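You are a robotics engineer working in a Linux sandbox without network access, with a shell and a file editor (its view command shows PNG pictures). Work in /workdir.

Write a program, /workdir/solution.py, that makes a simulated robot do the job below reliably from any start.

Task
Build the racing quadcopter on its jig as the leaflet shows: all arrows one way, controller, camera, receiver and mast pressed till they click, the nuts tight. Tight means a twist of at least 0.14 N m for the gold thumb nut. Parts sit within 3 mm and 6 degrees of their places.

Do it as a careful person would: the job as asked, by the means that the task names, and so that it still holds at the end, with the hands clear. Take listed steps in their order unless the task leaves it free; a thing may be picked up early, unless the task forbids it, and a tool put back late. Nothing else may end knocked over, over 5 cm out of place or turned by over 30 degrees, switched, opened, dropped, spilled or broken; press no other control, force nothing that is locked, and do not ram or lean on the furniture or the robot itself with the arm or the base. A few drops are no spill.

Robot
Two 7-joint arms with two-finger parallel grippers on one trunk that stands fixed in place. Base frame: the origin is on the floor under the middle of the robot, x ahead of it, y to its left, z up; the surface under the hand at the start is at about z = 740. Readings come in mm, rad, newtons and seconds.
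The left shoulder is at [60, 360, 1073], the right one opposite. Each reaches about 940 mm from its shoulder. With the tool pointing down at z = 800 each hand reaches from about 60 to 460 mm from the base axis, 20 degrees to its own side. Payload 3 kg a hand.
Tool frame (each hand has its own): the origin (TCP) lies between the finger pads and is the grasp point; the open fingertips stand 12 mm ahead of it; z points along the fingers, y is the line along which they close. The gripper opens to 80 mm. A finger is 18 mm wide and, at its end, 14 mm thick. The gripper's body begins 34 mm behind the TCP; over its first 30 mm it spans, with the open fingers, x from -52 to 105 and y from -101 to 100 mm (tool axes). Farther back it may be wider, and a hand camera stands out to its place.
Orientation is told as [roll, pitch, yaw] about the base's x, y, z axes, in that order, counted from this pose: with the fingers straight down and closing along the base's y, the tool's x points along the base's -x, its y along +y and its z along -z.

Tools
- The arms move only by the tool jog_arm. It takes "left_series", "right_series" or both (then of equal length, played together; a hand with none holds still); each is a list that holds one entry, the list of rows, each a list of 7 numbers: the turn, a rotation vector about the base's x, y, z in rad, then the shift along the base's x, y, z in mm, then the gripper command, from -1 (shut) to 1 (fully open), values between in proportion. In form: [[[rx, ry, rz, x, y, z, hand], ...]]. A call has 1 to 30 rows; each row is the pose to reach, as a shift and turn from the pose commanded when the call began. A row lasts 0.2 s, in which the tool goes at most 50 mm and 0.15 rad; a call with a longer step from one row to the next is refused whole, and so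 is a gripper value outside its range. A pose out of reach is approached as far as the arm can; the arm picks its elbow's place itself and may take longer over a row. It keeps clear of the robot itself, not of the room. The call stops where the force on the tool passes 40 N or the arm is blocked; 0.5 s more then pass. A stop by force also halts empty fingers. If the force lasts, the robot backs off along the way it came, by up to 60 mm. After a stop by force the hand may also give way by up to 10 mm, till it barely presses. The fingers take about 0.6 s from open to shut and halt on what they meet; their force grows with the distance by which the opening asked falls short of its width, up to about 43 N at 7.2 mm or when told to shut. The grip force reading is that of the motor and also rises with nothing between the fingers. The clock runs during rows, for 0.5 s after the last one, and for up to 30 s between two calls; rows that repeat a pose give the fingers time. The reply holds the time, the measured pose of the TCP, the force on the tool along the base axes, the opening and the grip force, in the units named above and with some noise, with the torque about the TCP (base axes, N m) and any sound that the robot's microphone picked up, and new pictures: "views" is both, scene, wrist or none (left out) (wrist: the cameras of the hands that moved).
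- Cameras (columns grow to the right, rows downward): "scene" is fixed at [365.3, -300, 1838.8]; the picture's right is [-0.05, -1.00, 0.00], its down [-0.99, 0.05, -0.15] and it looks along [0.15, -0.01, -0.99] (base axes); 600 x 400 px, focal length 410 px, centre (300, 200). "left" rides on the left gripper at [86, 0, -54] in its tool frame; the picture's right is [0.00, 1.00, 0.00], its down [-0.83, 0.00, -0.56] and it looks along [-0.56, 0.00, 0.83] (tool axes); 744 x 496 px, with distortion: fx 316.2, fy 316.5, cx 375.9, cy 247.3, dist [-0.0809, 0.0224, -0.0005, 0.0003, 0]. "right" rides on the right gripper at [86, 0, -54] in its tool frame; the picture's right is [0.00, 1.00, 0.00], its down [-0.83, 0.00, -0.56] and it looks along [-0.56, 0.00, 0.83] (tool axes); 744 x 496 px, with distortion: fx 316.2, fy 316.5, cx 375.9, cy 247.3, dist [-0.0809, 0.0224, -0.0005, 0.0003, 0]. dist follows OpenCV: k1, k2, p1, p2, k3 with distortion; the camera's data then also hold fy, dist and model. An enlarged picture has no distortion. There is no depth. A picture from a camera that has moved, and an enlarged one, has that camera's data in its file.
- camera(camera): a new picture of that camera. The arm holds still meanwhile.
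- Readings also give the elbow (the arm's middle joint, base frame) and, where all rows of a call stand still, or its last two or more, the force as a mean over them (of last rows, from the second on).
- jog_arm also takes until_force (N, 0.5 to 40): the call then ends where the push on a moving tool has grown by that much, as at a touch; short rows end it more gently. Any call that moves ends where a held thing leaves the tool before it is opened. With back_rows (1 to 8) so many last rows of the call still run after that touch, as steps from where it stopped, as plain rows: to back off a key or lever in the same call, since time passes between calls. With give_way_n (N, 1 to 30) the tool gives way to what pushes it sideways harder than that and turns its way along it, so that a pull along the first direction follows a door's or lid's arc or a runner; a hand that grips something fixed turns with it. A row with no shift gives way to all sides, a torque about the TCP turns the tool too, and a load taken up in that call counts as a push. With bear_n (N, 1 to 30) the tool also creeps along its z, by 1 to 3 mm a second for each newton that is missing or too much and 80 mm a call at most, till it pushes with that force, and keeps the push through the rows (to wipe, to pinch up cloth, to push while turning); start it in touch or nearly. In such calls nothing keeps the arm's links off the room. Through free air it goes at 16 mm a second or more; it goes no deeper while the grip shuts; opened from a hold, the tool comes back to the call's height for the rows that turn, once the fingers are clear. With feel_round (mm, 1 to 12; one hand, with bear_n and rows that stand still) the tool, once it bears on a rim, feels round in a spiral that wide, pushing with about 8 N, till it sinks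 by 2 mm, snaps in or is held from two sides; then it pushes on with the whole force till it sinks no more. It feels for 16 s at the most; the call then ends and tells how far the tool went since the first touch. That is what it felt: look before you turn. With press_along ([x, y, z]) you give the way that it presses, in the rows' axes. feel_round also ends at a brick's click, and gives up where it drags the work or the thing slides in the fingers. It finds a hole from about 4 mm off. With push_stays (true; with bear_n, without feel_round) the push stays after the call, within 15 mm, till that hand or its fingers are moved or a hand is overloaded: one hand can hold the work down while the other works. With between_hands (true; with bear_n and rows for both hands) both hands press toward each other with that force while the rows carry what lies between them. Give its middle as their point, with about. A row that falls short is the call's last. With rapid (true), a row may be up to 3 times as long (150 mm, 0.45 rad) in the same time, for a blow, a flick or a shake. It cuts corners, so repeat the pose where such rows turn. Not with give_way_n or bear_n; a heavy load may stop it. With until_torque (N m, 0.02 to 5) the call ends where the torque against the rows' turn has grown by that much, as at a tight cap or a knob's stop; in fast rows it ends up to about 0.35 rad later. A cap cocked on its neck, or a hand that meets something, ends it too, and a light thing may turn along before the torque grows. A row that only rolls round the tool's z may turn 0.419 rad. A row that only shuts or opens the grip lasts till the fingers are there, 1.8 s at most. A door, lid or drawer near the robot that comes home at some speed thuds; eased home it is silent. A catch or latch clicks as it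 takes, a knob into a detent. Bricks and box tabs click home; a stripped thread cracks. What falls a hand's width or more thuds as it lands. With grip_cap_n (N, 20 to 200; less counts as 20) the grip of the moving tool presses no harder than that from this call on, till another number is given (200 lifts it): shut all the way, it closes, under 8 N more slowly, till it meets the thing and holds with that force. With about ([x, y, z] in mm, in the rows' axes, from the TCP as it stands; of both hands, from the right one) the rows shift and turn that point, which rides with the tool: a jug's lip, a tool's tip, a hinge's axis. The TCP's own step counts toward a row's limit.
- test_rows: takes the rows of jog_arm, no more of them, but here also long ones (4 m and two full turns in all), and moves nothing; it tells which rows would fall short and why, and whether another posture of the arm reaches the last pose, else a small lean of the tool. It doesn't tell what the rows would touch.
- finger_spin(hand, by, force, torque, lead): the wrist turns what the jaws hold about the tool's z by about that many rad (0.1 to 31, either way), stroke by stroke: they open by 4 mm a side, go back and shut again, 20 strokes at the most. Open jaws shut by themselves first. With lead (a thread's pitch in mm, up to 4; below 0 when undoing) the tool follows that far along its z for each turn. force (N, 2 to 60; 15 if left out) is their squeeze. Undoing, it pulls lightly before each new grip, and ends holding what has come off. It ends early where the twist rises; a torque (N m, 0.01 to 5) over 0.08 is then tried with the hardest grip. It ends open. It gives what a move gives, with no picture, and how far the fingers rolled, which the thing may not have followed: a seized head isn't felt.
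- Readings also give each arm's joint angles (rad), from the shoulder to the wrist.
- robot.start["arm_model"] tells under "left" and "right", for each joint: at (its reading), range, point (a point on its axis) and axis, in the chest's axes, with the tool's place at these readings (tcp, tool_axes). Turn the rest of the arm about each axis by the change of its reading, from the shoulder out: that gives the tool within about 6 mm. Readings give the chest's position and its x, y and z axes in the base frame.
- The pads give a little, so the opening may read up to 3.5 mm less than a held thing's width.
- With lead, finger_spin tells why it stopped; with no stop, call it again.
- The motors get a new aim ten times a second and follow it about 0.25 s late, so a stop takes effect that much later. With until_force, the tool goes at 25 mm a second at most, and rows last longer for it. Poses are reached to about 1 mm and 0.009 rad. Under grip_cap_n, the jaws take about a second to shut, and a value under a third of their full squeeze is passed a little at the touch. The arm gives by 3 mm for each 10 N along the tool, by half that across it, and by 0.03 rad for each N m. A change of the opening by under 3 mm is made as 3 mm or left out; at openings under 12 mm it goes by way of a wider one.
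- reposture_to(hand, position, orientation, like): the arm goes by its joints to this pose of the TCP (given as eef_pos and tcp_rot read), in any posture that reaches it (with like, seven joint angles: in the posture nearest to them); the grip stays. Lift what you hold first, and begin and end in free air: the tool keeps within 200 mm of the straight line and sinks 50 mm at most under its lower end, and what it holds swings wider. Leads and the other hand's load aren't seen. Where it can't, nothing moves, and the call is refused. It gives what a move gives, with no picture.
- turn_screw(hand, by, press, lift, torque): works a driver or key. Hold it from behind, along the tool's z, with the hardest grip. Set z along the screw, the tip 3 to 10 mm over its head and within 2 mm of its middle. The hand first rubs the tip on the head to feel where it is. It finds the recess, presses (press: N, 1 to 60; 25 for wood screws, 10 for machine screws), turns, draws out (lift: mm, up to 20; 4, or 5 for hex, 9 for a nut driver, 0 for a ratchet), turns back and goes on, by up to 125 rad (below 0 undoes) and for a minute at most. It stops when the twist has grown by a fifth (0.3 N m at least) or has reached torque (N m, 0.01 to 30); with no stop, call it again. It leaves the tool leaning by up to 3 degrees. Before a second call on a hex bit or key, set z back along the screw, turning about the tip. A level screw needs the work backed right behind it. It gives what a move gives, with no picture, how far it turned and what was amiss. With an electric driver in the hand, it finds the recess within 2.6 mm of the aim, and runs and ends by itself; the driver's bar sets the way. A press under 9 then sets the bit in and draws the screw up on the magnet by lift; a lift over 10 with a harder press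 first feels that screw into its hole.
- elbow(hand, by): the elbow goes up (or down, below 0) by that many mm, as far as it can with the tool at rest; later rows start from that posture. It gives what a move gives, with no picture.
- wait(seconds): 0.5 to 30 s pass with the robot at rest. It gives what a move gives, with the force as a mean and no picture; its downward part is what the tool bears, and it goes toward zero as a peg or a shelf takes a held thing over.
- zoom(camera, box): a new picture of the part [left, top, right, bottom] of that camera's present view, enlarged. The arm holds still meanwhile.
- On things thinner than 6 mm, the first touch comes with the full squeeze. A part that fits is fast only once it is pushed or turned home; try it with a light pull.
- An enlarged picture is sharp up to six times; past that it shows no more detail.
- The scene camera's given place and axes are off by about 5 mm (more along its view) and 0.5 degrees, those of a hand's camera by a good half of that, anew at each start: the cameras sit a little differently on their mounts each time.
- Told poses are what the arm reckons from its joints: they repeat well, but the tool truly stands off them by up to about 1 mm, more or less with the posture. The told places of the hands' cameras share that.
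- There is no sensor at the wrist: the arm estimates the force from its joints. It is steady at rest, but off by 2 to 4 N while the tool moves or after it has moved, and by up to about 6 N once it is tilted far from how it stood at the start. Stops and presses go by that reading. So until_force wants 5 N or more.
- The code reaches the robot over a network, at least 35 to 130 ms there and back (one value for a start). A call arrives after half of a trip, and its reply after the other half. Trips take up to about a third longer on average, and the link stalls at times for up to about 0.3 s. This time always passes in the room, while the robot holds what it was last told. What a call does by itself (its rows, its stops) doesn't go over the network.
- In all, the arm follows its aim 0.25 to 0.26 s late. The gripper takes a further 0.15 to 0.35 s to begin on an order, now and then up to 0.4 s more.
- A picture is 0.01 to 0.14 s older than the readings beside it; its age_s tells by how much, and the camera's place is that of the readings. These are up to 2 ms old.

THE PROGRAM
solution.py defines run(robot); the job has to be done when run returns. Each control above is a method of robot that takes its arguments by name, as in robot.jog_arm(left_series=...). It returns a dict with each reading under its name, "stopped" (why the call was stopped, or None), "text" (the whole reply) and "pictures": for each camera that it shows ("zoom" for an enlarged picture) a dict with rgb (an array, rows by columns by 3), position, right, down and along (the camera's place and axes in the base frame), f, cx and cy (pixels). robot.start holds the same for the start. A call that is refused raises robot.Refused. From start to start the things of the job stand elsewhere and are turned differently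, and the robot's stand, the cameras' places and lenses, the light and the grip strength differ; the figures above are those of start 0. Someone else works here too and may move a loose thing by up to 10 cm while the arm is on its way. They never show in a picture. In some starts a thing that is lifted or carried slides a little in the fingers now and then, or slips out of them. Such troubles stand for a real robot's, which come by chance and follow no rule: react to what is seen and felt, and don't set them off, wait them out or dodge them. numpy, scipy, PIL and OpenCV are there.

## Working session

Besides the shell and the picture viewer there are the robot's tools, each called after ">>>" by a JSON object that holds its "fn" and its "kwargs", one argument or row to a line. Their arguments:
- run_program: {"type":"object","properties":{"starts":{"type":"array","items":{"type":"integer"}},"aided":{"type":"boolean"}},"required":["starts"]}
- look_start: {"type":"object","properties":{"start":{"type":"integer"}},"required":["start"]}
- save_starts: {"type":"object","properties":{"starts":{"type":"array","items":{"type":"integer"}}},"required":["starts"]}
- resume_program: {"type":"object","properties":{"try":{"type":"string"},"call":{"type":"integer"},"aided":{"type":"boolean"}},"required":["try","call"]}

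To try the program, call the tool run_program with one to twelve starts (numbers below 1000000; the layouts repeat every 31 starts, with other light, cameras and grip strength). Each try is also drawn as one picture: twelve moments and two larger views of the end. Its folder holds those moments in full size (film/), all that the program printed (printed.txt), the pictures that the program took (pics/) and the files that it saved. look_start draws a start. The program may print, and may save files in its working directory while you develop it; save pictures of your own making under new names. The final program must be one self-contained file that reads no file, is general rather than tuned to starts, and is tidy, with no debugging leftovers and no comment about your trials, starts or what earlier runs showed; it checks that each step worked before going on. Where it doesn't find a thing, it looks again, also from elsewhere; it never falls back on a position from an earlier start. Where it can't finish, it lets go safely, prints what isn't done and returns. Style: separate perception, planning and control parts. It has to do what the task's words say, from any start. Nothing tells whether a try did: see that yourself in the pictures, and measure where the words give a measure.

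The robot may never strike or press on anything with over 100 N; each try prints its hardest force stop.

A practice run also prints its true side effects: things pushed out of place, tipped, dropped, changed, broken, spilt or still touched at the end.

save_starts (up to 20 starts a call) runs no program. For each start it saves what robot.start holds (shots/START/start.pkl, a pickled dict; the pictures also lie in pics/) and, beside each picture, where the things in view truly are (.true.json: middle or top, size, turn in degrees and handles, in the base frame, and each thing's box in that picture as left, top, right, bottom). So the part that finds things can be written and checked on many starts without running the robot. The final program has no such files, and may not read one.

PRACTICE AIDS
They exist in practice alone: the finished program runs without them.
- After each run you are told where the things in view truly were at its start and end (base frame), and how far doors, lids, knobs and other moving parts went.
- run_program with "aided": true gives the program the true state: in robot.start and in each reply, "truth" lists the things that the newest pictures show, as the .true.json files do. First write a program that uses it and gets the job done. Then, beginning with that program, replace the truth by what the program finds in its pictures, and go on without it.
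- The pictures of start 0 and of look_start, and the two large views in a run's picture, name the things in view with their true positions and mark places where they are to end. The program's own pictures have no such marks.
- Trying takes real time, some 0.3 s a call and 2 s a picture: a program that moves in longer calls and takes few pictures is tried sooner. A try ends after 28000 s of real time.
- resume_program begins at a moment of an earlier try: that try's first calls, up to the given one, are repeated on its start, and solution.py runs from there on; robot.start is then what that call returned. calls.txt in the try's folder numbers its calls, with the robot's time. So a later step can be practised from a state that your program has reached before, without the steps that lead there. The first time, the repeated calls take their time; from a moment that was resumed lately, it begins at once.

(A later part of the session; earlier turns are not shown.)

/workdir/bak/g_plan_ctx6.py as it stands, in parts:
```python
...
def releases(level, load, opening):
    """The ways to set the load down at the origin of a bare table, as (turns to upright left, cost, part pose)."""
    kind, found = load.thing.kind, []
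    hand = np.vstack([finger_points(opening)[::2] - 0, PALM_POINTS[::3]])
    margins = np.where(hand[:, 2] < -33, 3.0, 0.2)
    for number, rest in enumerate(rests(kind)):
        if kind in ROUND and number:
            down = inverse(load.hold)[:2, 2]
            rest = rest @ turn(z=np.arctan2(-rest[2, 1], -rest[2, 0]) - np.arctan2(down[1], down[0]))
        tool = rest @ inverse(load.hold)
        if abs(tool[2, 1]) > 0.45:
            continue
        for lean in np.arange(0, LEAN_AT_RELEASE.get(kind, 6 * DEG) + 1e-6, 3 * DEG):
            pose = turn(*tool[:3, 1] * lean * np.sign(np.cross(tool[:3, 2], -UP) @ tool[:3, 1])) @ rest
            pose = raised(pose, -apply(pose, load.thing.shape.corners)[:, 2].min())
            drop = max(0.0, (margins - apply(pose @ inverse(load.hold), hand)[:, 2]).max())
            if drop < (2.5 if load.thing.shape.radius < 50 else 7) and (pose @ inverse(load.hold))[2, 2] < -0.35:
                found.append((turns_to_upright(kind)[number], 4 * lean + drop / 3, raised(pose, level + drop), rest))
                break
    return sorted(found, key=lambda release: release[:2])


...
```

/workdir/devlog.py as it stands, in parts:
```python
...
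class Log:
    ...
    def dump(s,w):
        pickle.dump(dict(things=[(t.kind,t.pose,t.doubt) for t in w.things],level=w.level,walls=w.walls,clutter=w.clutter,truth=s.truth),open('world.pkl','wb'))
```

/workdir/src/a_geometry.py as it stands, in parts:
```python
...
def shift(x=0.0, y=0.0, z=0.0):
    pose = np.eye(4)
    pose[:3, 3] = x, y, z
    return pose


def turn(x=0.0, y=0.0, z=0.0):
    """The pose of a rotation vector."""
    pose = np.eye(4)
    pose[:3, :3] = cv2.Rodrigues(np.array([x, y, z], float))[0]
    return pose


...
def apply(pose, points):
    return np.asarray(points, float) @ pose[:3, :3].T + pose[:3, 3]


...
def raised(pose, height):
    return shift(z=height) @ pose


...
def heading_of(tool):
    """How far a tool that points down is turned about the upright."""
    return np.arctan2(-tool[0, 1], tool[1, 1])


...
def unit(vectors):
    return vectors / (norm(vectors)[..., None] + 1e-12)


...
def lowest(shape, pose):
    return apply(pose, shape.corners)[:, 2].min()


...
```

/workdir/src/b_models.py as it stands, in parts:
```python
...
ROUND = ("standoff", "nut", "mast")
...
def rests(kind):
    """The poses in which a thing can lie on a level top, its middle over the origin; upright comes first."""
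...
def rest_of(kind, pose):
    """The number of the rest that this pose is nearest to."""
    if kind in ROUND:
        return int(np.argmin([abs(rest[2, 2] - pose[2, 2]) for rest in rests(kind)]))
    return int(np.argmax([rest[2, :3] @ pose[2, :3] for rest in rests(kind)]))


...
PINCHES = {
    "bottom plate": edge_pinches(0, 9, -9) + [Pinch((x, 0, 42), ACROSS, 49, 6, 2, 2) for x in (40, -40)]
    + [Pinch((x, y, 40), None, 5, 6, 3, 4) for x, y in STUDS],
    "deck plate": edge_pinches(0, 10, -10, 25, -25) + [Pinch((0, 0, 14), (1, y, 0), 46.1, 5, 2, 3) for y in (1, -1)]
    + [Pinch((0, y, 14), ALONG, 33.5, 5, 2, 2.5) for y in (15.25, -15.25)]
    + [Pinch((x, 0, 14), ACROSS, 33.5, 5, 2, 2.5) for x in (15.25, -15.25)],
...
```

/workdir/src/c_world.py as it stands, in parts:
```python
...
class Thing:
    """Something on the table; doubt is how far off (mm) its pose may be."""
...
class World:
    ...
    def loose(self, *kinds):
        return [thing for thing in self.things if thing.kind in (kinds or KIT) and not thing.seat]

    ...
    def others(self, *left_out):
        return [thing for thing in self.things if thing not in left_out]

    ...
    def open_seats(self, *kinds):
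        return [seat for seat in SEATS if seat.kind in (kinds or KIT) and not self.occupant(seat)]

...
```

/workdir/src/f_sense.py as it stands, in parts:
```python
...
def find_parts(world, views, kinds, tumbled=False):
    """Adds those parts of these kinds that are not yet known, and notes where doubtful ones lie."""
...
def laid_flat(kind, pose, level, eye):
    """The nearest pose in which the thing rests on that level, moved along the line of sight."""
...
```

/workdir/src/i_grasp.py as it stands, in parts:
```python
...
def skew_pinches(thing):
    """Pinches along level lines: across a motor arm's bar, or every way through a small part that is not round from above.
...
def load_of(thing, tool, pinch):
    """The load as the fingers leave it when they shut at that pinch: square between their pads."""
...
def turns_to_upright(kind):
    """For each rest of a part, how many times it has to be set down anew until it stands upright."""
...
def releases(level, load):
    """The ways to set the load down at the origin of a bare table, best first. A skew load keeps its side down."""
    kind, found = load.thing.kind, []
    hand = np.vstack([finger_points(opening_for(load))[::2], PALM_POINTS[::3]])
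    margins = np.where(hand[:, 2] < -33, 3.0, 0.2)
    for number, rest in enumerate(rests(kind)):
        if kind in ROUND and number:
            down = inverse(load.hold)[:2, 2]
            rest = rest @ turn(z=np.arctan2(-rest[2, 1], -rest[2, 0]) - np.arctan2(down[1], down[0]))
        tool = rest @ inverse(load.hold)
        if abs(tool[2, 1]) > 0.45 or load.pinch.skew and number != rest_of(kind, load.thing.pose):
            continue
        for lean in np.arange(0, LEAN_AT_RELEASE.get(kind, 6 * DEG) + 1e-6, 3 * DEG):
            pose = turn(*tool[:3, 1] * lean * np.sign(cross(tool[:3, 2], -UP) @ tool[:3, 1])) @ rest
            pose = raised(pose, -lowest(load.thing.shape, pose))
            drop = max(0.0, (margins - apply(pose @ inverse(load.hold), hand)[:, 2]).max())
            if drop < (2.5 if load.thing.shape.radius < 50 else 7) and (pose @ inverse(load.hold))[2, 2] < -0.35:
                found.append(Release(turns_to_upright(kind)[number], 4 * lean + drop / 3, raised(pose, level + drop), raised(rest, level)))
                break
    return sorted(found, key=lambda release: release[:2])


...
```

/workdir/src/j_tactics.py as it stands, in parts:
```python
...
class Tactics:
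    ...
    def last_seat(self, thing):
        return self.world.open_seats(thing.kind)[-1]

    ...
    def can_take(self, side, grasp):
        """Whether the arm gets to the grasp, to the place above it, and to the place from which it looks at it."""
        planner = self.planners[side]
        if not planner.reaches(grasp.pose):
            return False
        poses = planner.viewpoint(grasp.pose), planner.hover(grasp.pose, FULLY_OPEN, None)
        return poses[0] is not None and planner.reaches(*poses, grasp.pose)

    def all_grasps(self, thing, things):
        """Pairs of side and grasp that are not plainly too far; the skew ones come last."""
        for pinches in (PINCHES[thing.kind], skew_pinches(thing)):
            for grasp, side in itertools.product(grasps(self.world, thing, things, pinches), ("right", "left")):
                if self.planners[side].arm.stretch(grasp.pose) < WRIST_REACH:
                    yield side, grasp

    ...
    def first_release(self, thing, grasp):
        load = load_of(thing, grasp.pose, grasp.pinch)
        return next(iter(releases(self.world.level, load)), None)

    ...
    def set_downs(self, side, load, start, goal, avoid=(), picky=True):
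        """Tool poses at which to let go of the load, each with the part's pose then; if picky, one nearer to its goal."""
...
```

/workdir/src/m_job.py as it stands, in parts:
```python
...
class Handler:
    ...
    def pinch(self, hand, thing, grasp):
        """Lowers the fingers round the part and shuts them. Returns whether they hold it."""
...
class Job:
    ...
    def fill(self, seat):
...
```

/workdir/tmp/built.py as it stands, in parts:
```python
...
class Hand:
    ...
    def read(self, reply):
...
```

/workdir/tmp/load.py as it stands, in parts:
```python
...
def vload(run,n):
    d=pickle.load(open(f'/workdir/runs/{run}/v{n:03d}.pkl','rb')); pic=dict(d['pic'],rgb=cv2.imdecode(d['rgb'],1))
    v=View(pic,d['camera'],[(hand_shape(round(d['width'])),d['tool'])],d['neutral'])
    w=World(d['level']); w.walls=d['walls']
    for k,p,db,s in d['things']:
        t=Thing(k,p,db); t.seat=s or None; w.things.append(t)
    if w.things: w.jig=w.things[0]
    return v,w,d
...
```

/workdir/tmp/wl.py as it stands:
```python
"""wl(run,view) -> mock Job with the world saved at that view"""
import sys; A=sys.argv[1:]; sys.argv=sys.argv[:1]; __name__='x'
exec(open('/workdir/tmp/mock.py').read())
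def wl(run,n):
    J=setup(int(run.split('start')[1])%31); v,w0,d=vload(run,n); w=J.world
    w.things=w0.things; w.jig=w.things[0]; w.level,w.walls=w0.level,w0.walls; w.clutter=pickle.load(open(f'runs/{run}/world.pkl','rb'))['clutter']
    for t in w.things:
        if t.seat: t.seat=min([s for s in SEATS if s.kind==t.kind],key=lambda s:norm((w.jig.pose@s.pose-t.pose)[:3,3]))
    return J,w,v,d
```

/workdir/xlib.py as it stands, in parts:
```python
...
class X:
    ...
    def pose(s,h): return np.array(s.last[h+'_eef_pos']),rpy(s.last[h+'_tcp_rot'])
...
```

View /workdir/tmp/o.png

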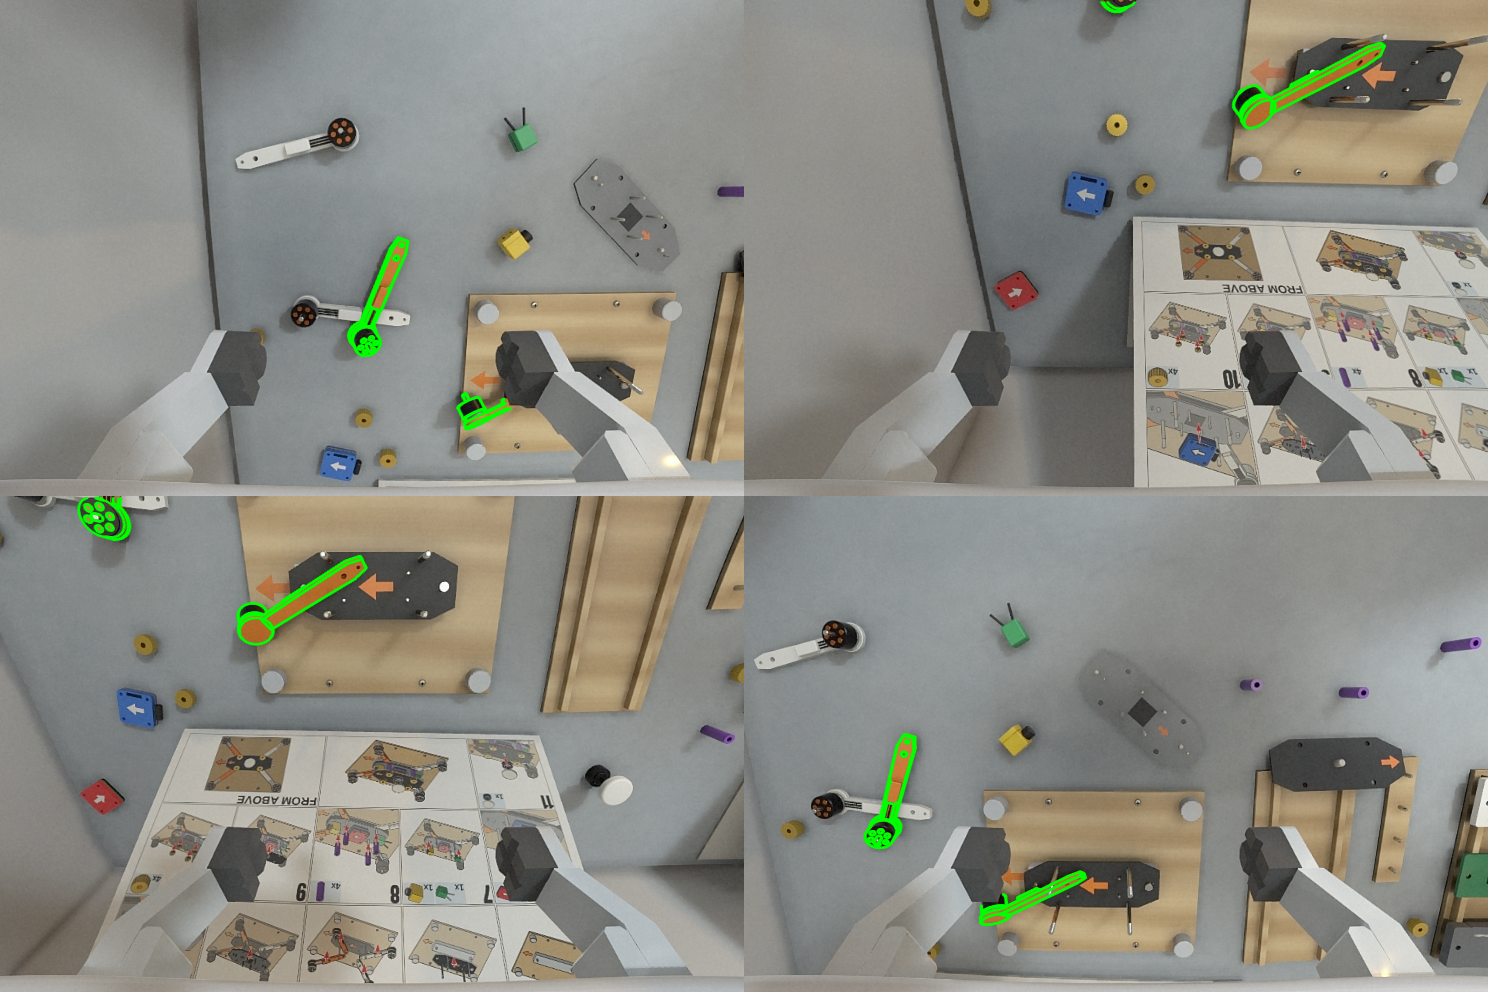

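```bash
cd /workdir && export OMP_NUM_THREADS=1 && cat > tmp/d11.py <<'E'
exec(open('/workdir/tmp/wl.py').read())
V=True
J,w,v,d=wl('030_start166',94)
import os
if not os.path.exists('tmp/p166.pkl'):
  views=[vload('030_start166',n)[0] for n in range(88,95)]
  for seed in range(4):
    w.random=np.random.default_rng(seed)
    find_parts(w,views,['orange arm'],True)
  pickle.dump(w.loose('orange arm')[-1].pose,open('tmp/p166.pkl','wb'))
else: w.things.append(Thing('orange arm',pickle.load(open('tmp/p166.pkl','rb')),1.5))
t=w.loose('orange arm')[-1]; T=J.tactics
print(t.pose, rest_of(t.kind,t.pose), [r[2,:3].round(2) for r in rests(t.kind)], turns_to_upright(t.kind))
print(skew_pinches(t)); print(PINCHES[t.kind])
for side,g in T.all_grasps(t,w.others(t)):
    load=load_of(t,g.pose,g.pinch)
    print(side,g.pinch.skew,np.round(g.pinch.point),round(g.cost,2),T.can_take(side,g),round(heading_of(g.pose)/DEG),round(np.arcsin(g.pose[2,0])/DEG), T.first_release(t,g) is not None, any(T.set_downs(side,load,g.pose,T.last_seat(t))))
E
timeout 300 python3 tmp/d11.py 2>&1 | grep -v swivel | head -50 | cut -c1-400; grep -n "def rests" -A32 src/*.py | cut -d- -f3- ; grep -n "PINCHES" -B6 -A24 src/b_models.py | cut -d- -f2- | head -60
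```

```text
[[   0.48   -0.66   -0.58  641.75]
 [  -0.88   -0.35   -0.32 -248.22]
 [   0.01    0.66   -0.75  771.4 ]
 [   0.      0.      0.      1.  ]] 2 [array([0., 0., 1.]), array([ 0.07, -0.99, -0.08]), array([ 0.07,  0.99, -0.08])] [0, 1, 1]
[Pinch(point=(np.float64(47.0), np.float64(0.13893604482480354), np.float64(4.12316178773516)), axis=(np.float64(7.985496562761944e-18), np.float64(-0.7483096963115948), np.float64(-0.6633495295875687)), width=np.float64(14.677214954318892), sink=5, least=0.8, cost=2.5, skew=True), Pinch(point=(np.float64(40.0), np.float64(0.17097378186138884), np.float64(4.151562084961056)), axis=(np.float64(7.98
[Pinch(point=(46, 0, 2.5), axis=(0, 1, 0), width=15.4, sink=4, least=1, cost=0, skew=False), Pinch(point=(30, 0, 2.5), axis=(0, 1, 0), width=15.8, sink=4, least=1, cost=0.5, skew=False), Pinch(point=(62, 0, 2.5), axis=(0, 1, 0), width=14.9, sink=4, least=1, cost=0.6, skew=False), Pinch(point=(96, 0, 17), axis=None, width=27.8, sink=5, least=2, cost=2, skew=False), Pinch(point=(47, 0, 5), axis=(0, 
right True [54.  0.  4.] 2.89 True -61 15 False False
right True [54.  0.  4.] 2.89 True 119 -15 False False
right True [47.  0.  4.] 2.93 True -61 15 False False
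right True [47.  0.  4.] 2.93 True 119 -15 False False
right True [54.  0.  4.] 3.0 True -61 0 False False
right True [54.  0.  4.] 3.0 True 119 0 False False
right True [47.  0.  4.] 3.18 True 119 -26 False False
right True [54.  0.  4.] 3.18 True 119 -26 False False
right True [47.  0.  4.] 3.23 True -61 28 False False
right True [54.  0.  4.] 3.23 True -61 28 False False
right True [47.  0.  4.] 3.38 True -61 0 False False
right True [47.  0.  4.] 3.38 True 119 0 False False
right True [47.  0.  4.] 3.39 True 119 -34 False False
right True [54.  0.  4.] 3.39 True 119 -34 False False
right True [47.  0.  4.] 3.55 True -61 40 False False
right True [54.  0.  4.] 3.55 True -61 40 False False
right True [40.  0.  4.] 3.66 True -61 15 False False
right True [40.  0.  4.] 3.66 True 119 -15 False False
right True [54.  0.  4.] 3.87 True -61 49 False False
right True [40.  0.  4.] 3.88 True -61 0 False False
right True [40.  0.  4.] 3.88 True 119 0 False False
src/b_models.py:111:def rests(kind):
    """The poses in which a thing can lie on a level top, its middle over the origin; upright comes first."""
    shape, poses = SHAPES[kind], []
    for down in unit(np.array([-UP] + FALLEN.get(kind, []), float)):
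        axis = np.cross(down, -UP)
        pose = turn(*(unit(axis) if axis.any() else np.array([1.0, 0, 0])) * np.arccos(-down[2]))
        middle = apply(pose, shape.middle)
        poses.append(shift(-middle[0], -middle[1], -lowest(shape, pose)) @ pose)
    return poses


def rest_of(kind, pose):
    """The number of the rest that this pose is nearest to."""
    if kind in ROUND:
        return int(np.argmin([abs(rest[2, 2] - pose[2, 2]) for rest in rests(kind)]))
    return int(np.argmax([rest[2, :3] @ pose[2, :3] for rest in rests(kind)]))


TOOL_DOWN = np.diag([-1.0, 1.0, -1.0, 1.0])
FULLY_OPEN = 80.0


def finger_solids(width):
    """The two fingers, that far apart, in the tool's frame: pads, tips and their slanted stems."""
    side = [(-8.55, -5.3), (8.55, -5.3), (8.55, 9.85), (6.2, 12), (-6.2, 12), (-8.55, 9.85)]
    stem = [(8.55, 8.1, -5.3), (8.55, 15.6, -5.3), (10.6, 25.05, -22.5), (10.6, 17.4, -22.5)]
    finger = [np.array([(x, y, z) for x, z in side for y in faces]) for faces in ((-0.1, 9.45), (9.45, 14.3))]
    finger.append(np.array([(sign * x, y, z) for sign in (1, -1) for x, y, z in stem]))
    return [apply(turn(z=angle) @ shift(y=width / 2), solid) for angle in (0, np.pi) for solid in finger]


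def palm_solids(width):
    """The rest of the hand: the fingers' roots, the body, the box and the camera on it, and the flange."""

def edge_pinches(*places):
    return [Pinch((x, 0, 1.5), ACROSS, 58, 4, 0.8, abs(x) / 40) for x in places]


MOTOR_PINCH = Pinch((96, 0, 17), None, 27.8, 5, 2, 2)
179:ARM_PINCHES = [Pinch((46, 0, 2.5), ACROSS, 15.4, 4, 1, 0), Pinch((30, 0, 2.5), ACROSS, 15.8, 4, 1, 0.5),
               Pinch((62, 0, 2.5), ACROSS, 14.9, 4, 1, 0.6), MOTOR_PINCH,
               Pinch((47, 0, 5), (0, 0, 1), 10, 5, 0, 3), Pinch((72, 0, 3.3), (0, 0, 1), 6.6, 5, 0, 3.5)]
182:BOARD_PINCHES = [Pinch((0, 0, 5), ACROSS, 41, 4, 1, 0), Pinch((0, 0, 5), (0, 0, 1), 10, 5, 1, 2)] + [
    Pinch((0, 0, 5), (1, y, 0), 54.7, 4, 1, 3) for y in (1, -1)]
184:PINCHES = {
    "bottom plate": edge_pinches(0, 9, -9) + [Pinch((x, 0, 42), ACROSS, 49, 6, 2, 2) for x in (40, -40)]
    + [Pinch((x, y, 40), None, 5, 6, 3, 4) for x, y in STUDS],
    "deck plate": edge_pinches(0, 10, -10, 25, -25) + [Pinch((0, 0, 14), (1, y, 0), 46.1, 5, 2, 3) for y in (1, -1)]
    + [Pinch((0, y, 14), ALONG, 33.5, 5, 2, 2.5) for y in (15.25, -15.25)]
    + [Pinch((x, 0, 14), ACROSS, 33.5, 5, 2, 2.5) for x in (15.25, -15.25)],
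    "top plate": edge_pinches(0, 12, -12, 25, -25, 38, -38) + [Pinch((0, 0, 8), None, 8, 4, 2, 2.5)],
191:    "orange arm": ARM_PINCHES, "white arm": ARM_PINCHES,
4.4, 0, 4.5), ALONG, 49.9, 4, 2, 1.5)],
193:    "controller": BOARD_PINCHES + [Pinch((0, 0, 5), ALONG, 41, 4, 1, 0.2)],
    "receiver": [Pinch((0, 0, 9), ACROSS, 18.8, 5, 2, 0), Pinch((0, 0, 8), (0, 0, 1), 16, 5, 2, 1)],
    "camera": [Pinch((0, 0, 14.5), ACROSS, 19, 5, 2, 0), Pinch((4.5, 0, 14.5), ALONG, 31, 8, 3, 1),
               Pinch((0, 0, 12), (0, 0, 1), 24, 6, 2, 1)],
    "standoff": [Pinch((0, 0, 24), None, 12, 5, 2.5, 0), Pinch((0, 0, 6), None, 12, 5, 2.5, 1),
                 Pinch((0, 0, 15), (0, 0, 1), 30, 5, 2.5, 1)],
    "nut": [Pinch((0, 0, 7.5), None, 20.2, 5, 2.5, 0), Pinch((0, 0, 6), (0, 0, 1), 12, 5, 2.5, 1)],
    "mast": [Pinch((0, 0, 38.5), None, 38, 6, 2.5, 0), Pinch((0, 0, 5), None, 28, 5, 2.5, 1.5),
             Pinch((0, 0, 22), (0, 0, 1), 44, 5, 2.5, 2)],
}
```

```bash
cd /workdir && export OMP_NUM_THREADS=1 && python3 - <<'E'
import sys; sys.path.insert(0,'tmp'); from sub import sub
sub('b_',"""        pose = turn(*(unit(axis) if axis.any() else np.array([1.0, 0, 0])) * np.arccos(-down[2]))
        middle = apply(pose, shape.middle)
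        poses.append(shift(-middle[0], -middle[1], -lowest(shape, pose)) @ pose)
    return poses
""","""        poses.append(grounded(shape, turn(*(unit(axis) if axis.any() else np.array([1.0, 0, 0])) * np.arccos(-down[2]))))
    return poses
""")
sub('i_','''    """The ways to set the load down at the origin of a bare table, best first. A skew load keeps its side down."""
    kind, found = load.thing.kind, []
''','''    """The ways to set the load down at the origin of a bare table, best first.

    A skew load keeps its side down, or else is put down as aslant as it lay, to settle by itself.
    """
    kind, found, lay = load.thing.kind, [], rest_of(load.thing.kind, load.thing.pose)
    attitudes = [(number, rest, 0) for number, rest in enumerate(rests(kind)) if number == lay or not load.pinch.skew]
    attitudes += [(lay, grounded(load.thing.shape, load.thing.pose), 3)] * load.pinch.skew
''')
sub('i_',"""    for number, rest in enumerate(rests(kind)):
        if kind in ROUND and number:""","""    for number, rest, price in attitudes:
        if kind in ROUND and number:""")
sub('i_',"""        if abs(tool[2, 1]) > 0.45 or load.pinch.skew and number != rest_of(kind, load.thing.pose):
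""","""        if abs(tool[2, 1]) > 0.45:
""")
sub('i_',"""                found.append(Release(turns_to_upright(kind)[number], 4 * lean + drop / 3, raised(pose, level + drop), raised(rest, level)))
""","""                found.append(Release(turns_to_upright(kind)[number], price + 4 * lean + drop / 3, raised(pose, level + drop),
                                     laid_flat(kind, rest, level, 1e4 * UP)))
""")
E
sed -n 95,125p src/b_models.py
```

```text
def alike(kind, other_kind):
    return SHAPES[kind].colours[0] == SHAPES[other_kind].colours[0] or "plate" in kind and "plate" in other_kind


ROUND = ("standoff", "nut", "mast")
SIDES = [(0, 1, 0), (0, -1, 0)]
FALLEN = {  # the directions, in a part's frame, that can point down when it does not stand upright
    "bottom plate": [(0, 0, 1), (0, 1, 0.09), (0, -1, 0.09)], "deck plate": [(0, 0.25, 1), (0, -0.25, 1)],
    "top plate": [(0, 0.2, 1), (0, -0.2, 1)], "orange arm": [(-0.07, 1, 0.08), (-0.07, -1, 0.08)],
    "white arm": [(-0.07, 1, 0.08), (-0.07, -1, 0.08)], "power board": [(0, 0, 1), (1, 0, 0)] + SIDES,
    "controller": [(0, 0, 1), (1, 0, 0), (-1, 0, 0)] + SIDES, "receiver": SIDES + [(0, 0, 1), (1, 0, 0)],
    "camera": SIDES + [(0, 0, 1), (-1, 0, 0)], "standoff": [(0, 1, 0)], "nut": [(0, 0, 1), (0, 1, 0)],
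    "mast": [(0, 1, -0.14), (0, 0, 1)]}


@functools.cache
def rests(kind):
    """The poses in which a thing can lie on a level top, its middle over the origin; upright comes first."""
    shape, poses = SHAPES[kind], []
    for down in unit(np.array([-UP] + FALLEN.get(kind, []), float)):
        axis = np.cross(down, -UP)
        poses.append(grounded(shape, turn(*(unit(axis) if axis.any() else np.array([1.0, 0, 0])) * np.arccos(-down[2]))))
    return poses


def rest_of(kind, pose):
    """The number of the rest that this pose is nearest to."""
    if kind in ROUND:
        return int(np.argmin([abs(rest[2, 2] - pose[2, 2]) for rest in rests(kind)]))
    return int(np.argmax([rest[2, :3] @ pose[2, :3] for rest in rests(kind)]))
```

```bash
cd /workdir && export OMP_NUM_THREADS=1 && python3 - <<'E'
import sys; sys.path.insert(0,'tmp'); from sub import sub
sub('b_','''@functools.cache
def rests(kind):
    """The poses in which a thing can lie on a level top, its middle over the origin; upright comes first."""
''','''def grounded(shape, pose):
    """The pose shifted so that the shape touches the level of the origin, with its middle over that."""
    return shift(*-apply(pose, shape.middle)[:2], -lowest(shape, pose)) @ pose


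@functools.cache
def rests(kind):
    """The poses in which a thing can lie on a level top; upright comes first."""
''')
E
cat >> tmp/d11.py <<'E'
try: J.fill(w.open_seats()[0]); J.fill(w.open_seats()[0]); print('ok')
except Unfinished as e: print(e)
E
timeout 300 python3 tmp/d11.py 2>&1 | grep -v swivel | tail -n +8 | head -50 | cut -c1-200
```

```text
right True [54.  0.  4.] 2.89 True 119 -15 True True
right True [47.  0.  4.] 2.93 True -61 15 True True
right True [47.  0.  4.] 2.93 True 119 -15 True True
right True [54.  0.  4.] 3.0 True -61 0 True True
right True [54.  0.  4.] 3.0 True 119 0 True True
right True [47.  0.  4.] 3.18 True 119 -26 True True
right True [54.  0.  4.] 3.18 True 119 -26 True True
right True [47.  0.  4.] 3.23 True -61 28 True True
right True [54.  0.  4.] 3.23 True -61 28 True True
right True [47.  0.  4.] 3.38 True -61 0 True True
right True [47.  0.  4.] 3.38 True 119 0 True True
right True [47.  0.  4.] 3.39 True 119 -34 True True
right True [54.  0.  4.] 3.39 True 119 -34 True True
right True [47.  0.  4.] 3.55 True -61 40 True True
right True [54.  0.  4.] 3.55 True -61 40 True True
right True [40.  0.  4.] 3.66 True -61 15 True True
right True [40.  0.  4.] 3.66 True 119 -15 True True
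right True [54.  0.  4.] 3.87 True -61 49 True True
right True [40.  0.  4.] 3.88 True -61 0 True True
right True [40.  0.  4.] 3.88 True 119 0 True True
tidy controller [ 897. -592.  745.]
blocked controller [ 897. -592.  745.] ['controller']
take orange arm right skew [54.  0.  4.] 2.89 [ 664.92 -296.71  776.59] 15 -61 550
set down orange arm [391.19  45.45 749.31] 15 -91
tidy controller [ 897. -592.  745.]
blocked controller [ 897. -592.  745.] ['controller']
take orange arm right relay [96  0 17] 2.0 [ 590.49 -458.13  769.43] 21 68 483
set down orange arm [ 427.59 -412.91  739.91] 0 68
tidy controller [ 897. -592.  745.]
blocked controller [ 897. -592.  745.] ['controller']
take orange arm right direct [46.  0.  2.] 0.35 [ 470.23 -430.17  753.21] 0 -22 347
tidy controller [ 897. -592.  745.]
blocked controller [ 897. -592.  745.] ['controller']
take orange arm right relay [96  0 17] 3.69 [370.52 -50.54 765.17] 55 -180 321
set down orange arm [ 466.11 -384.77  739.91] -34 -180
tidy controller [ 897. -592.  745.]
blocked controller [ 897. -592.  745.] ['controller']
take orange arm right direct [46.  0.  2.] 0.35 [ 469.59 -430.63  753.21] 0 94 347
ok
```

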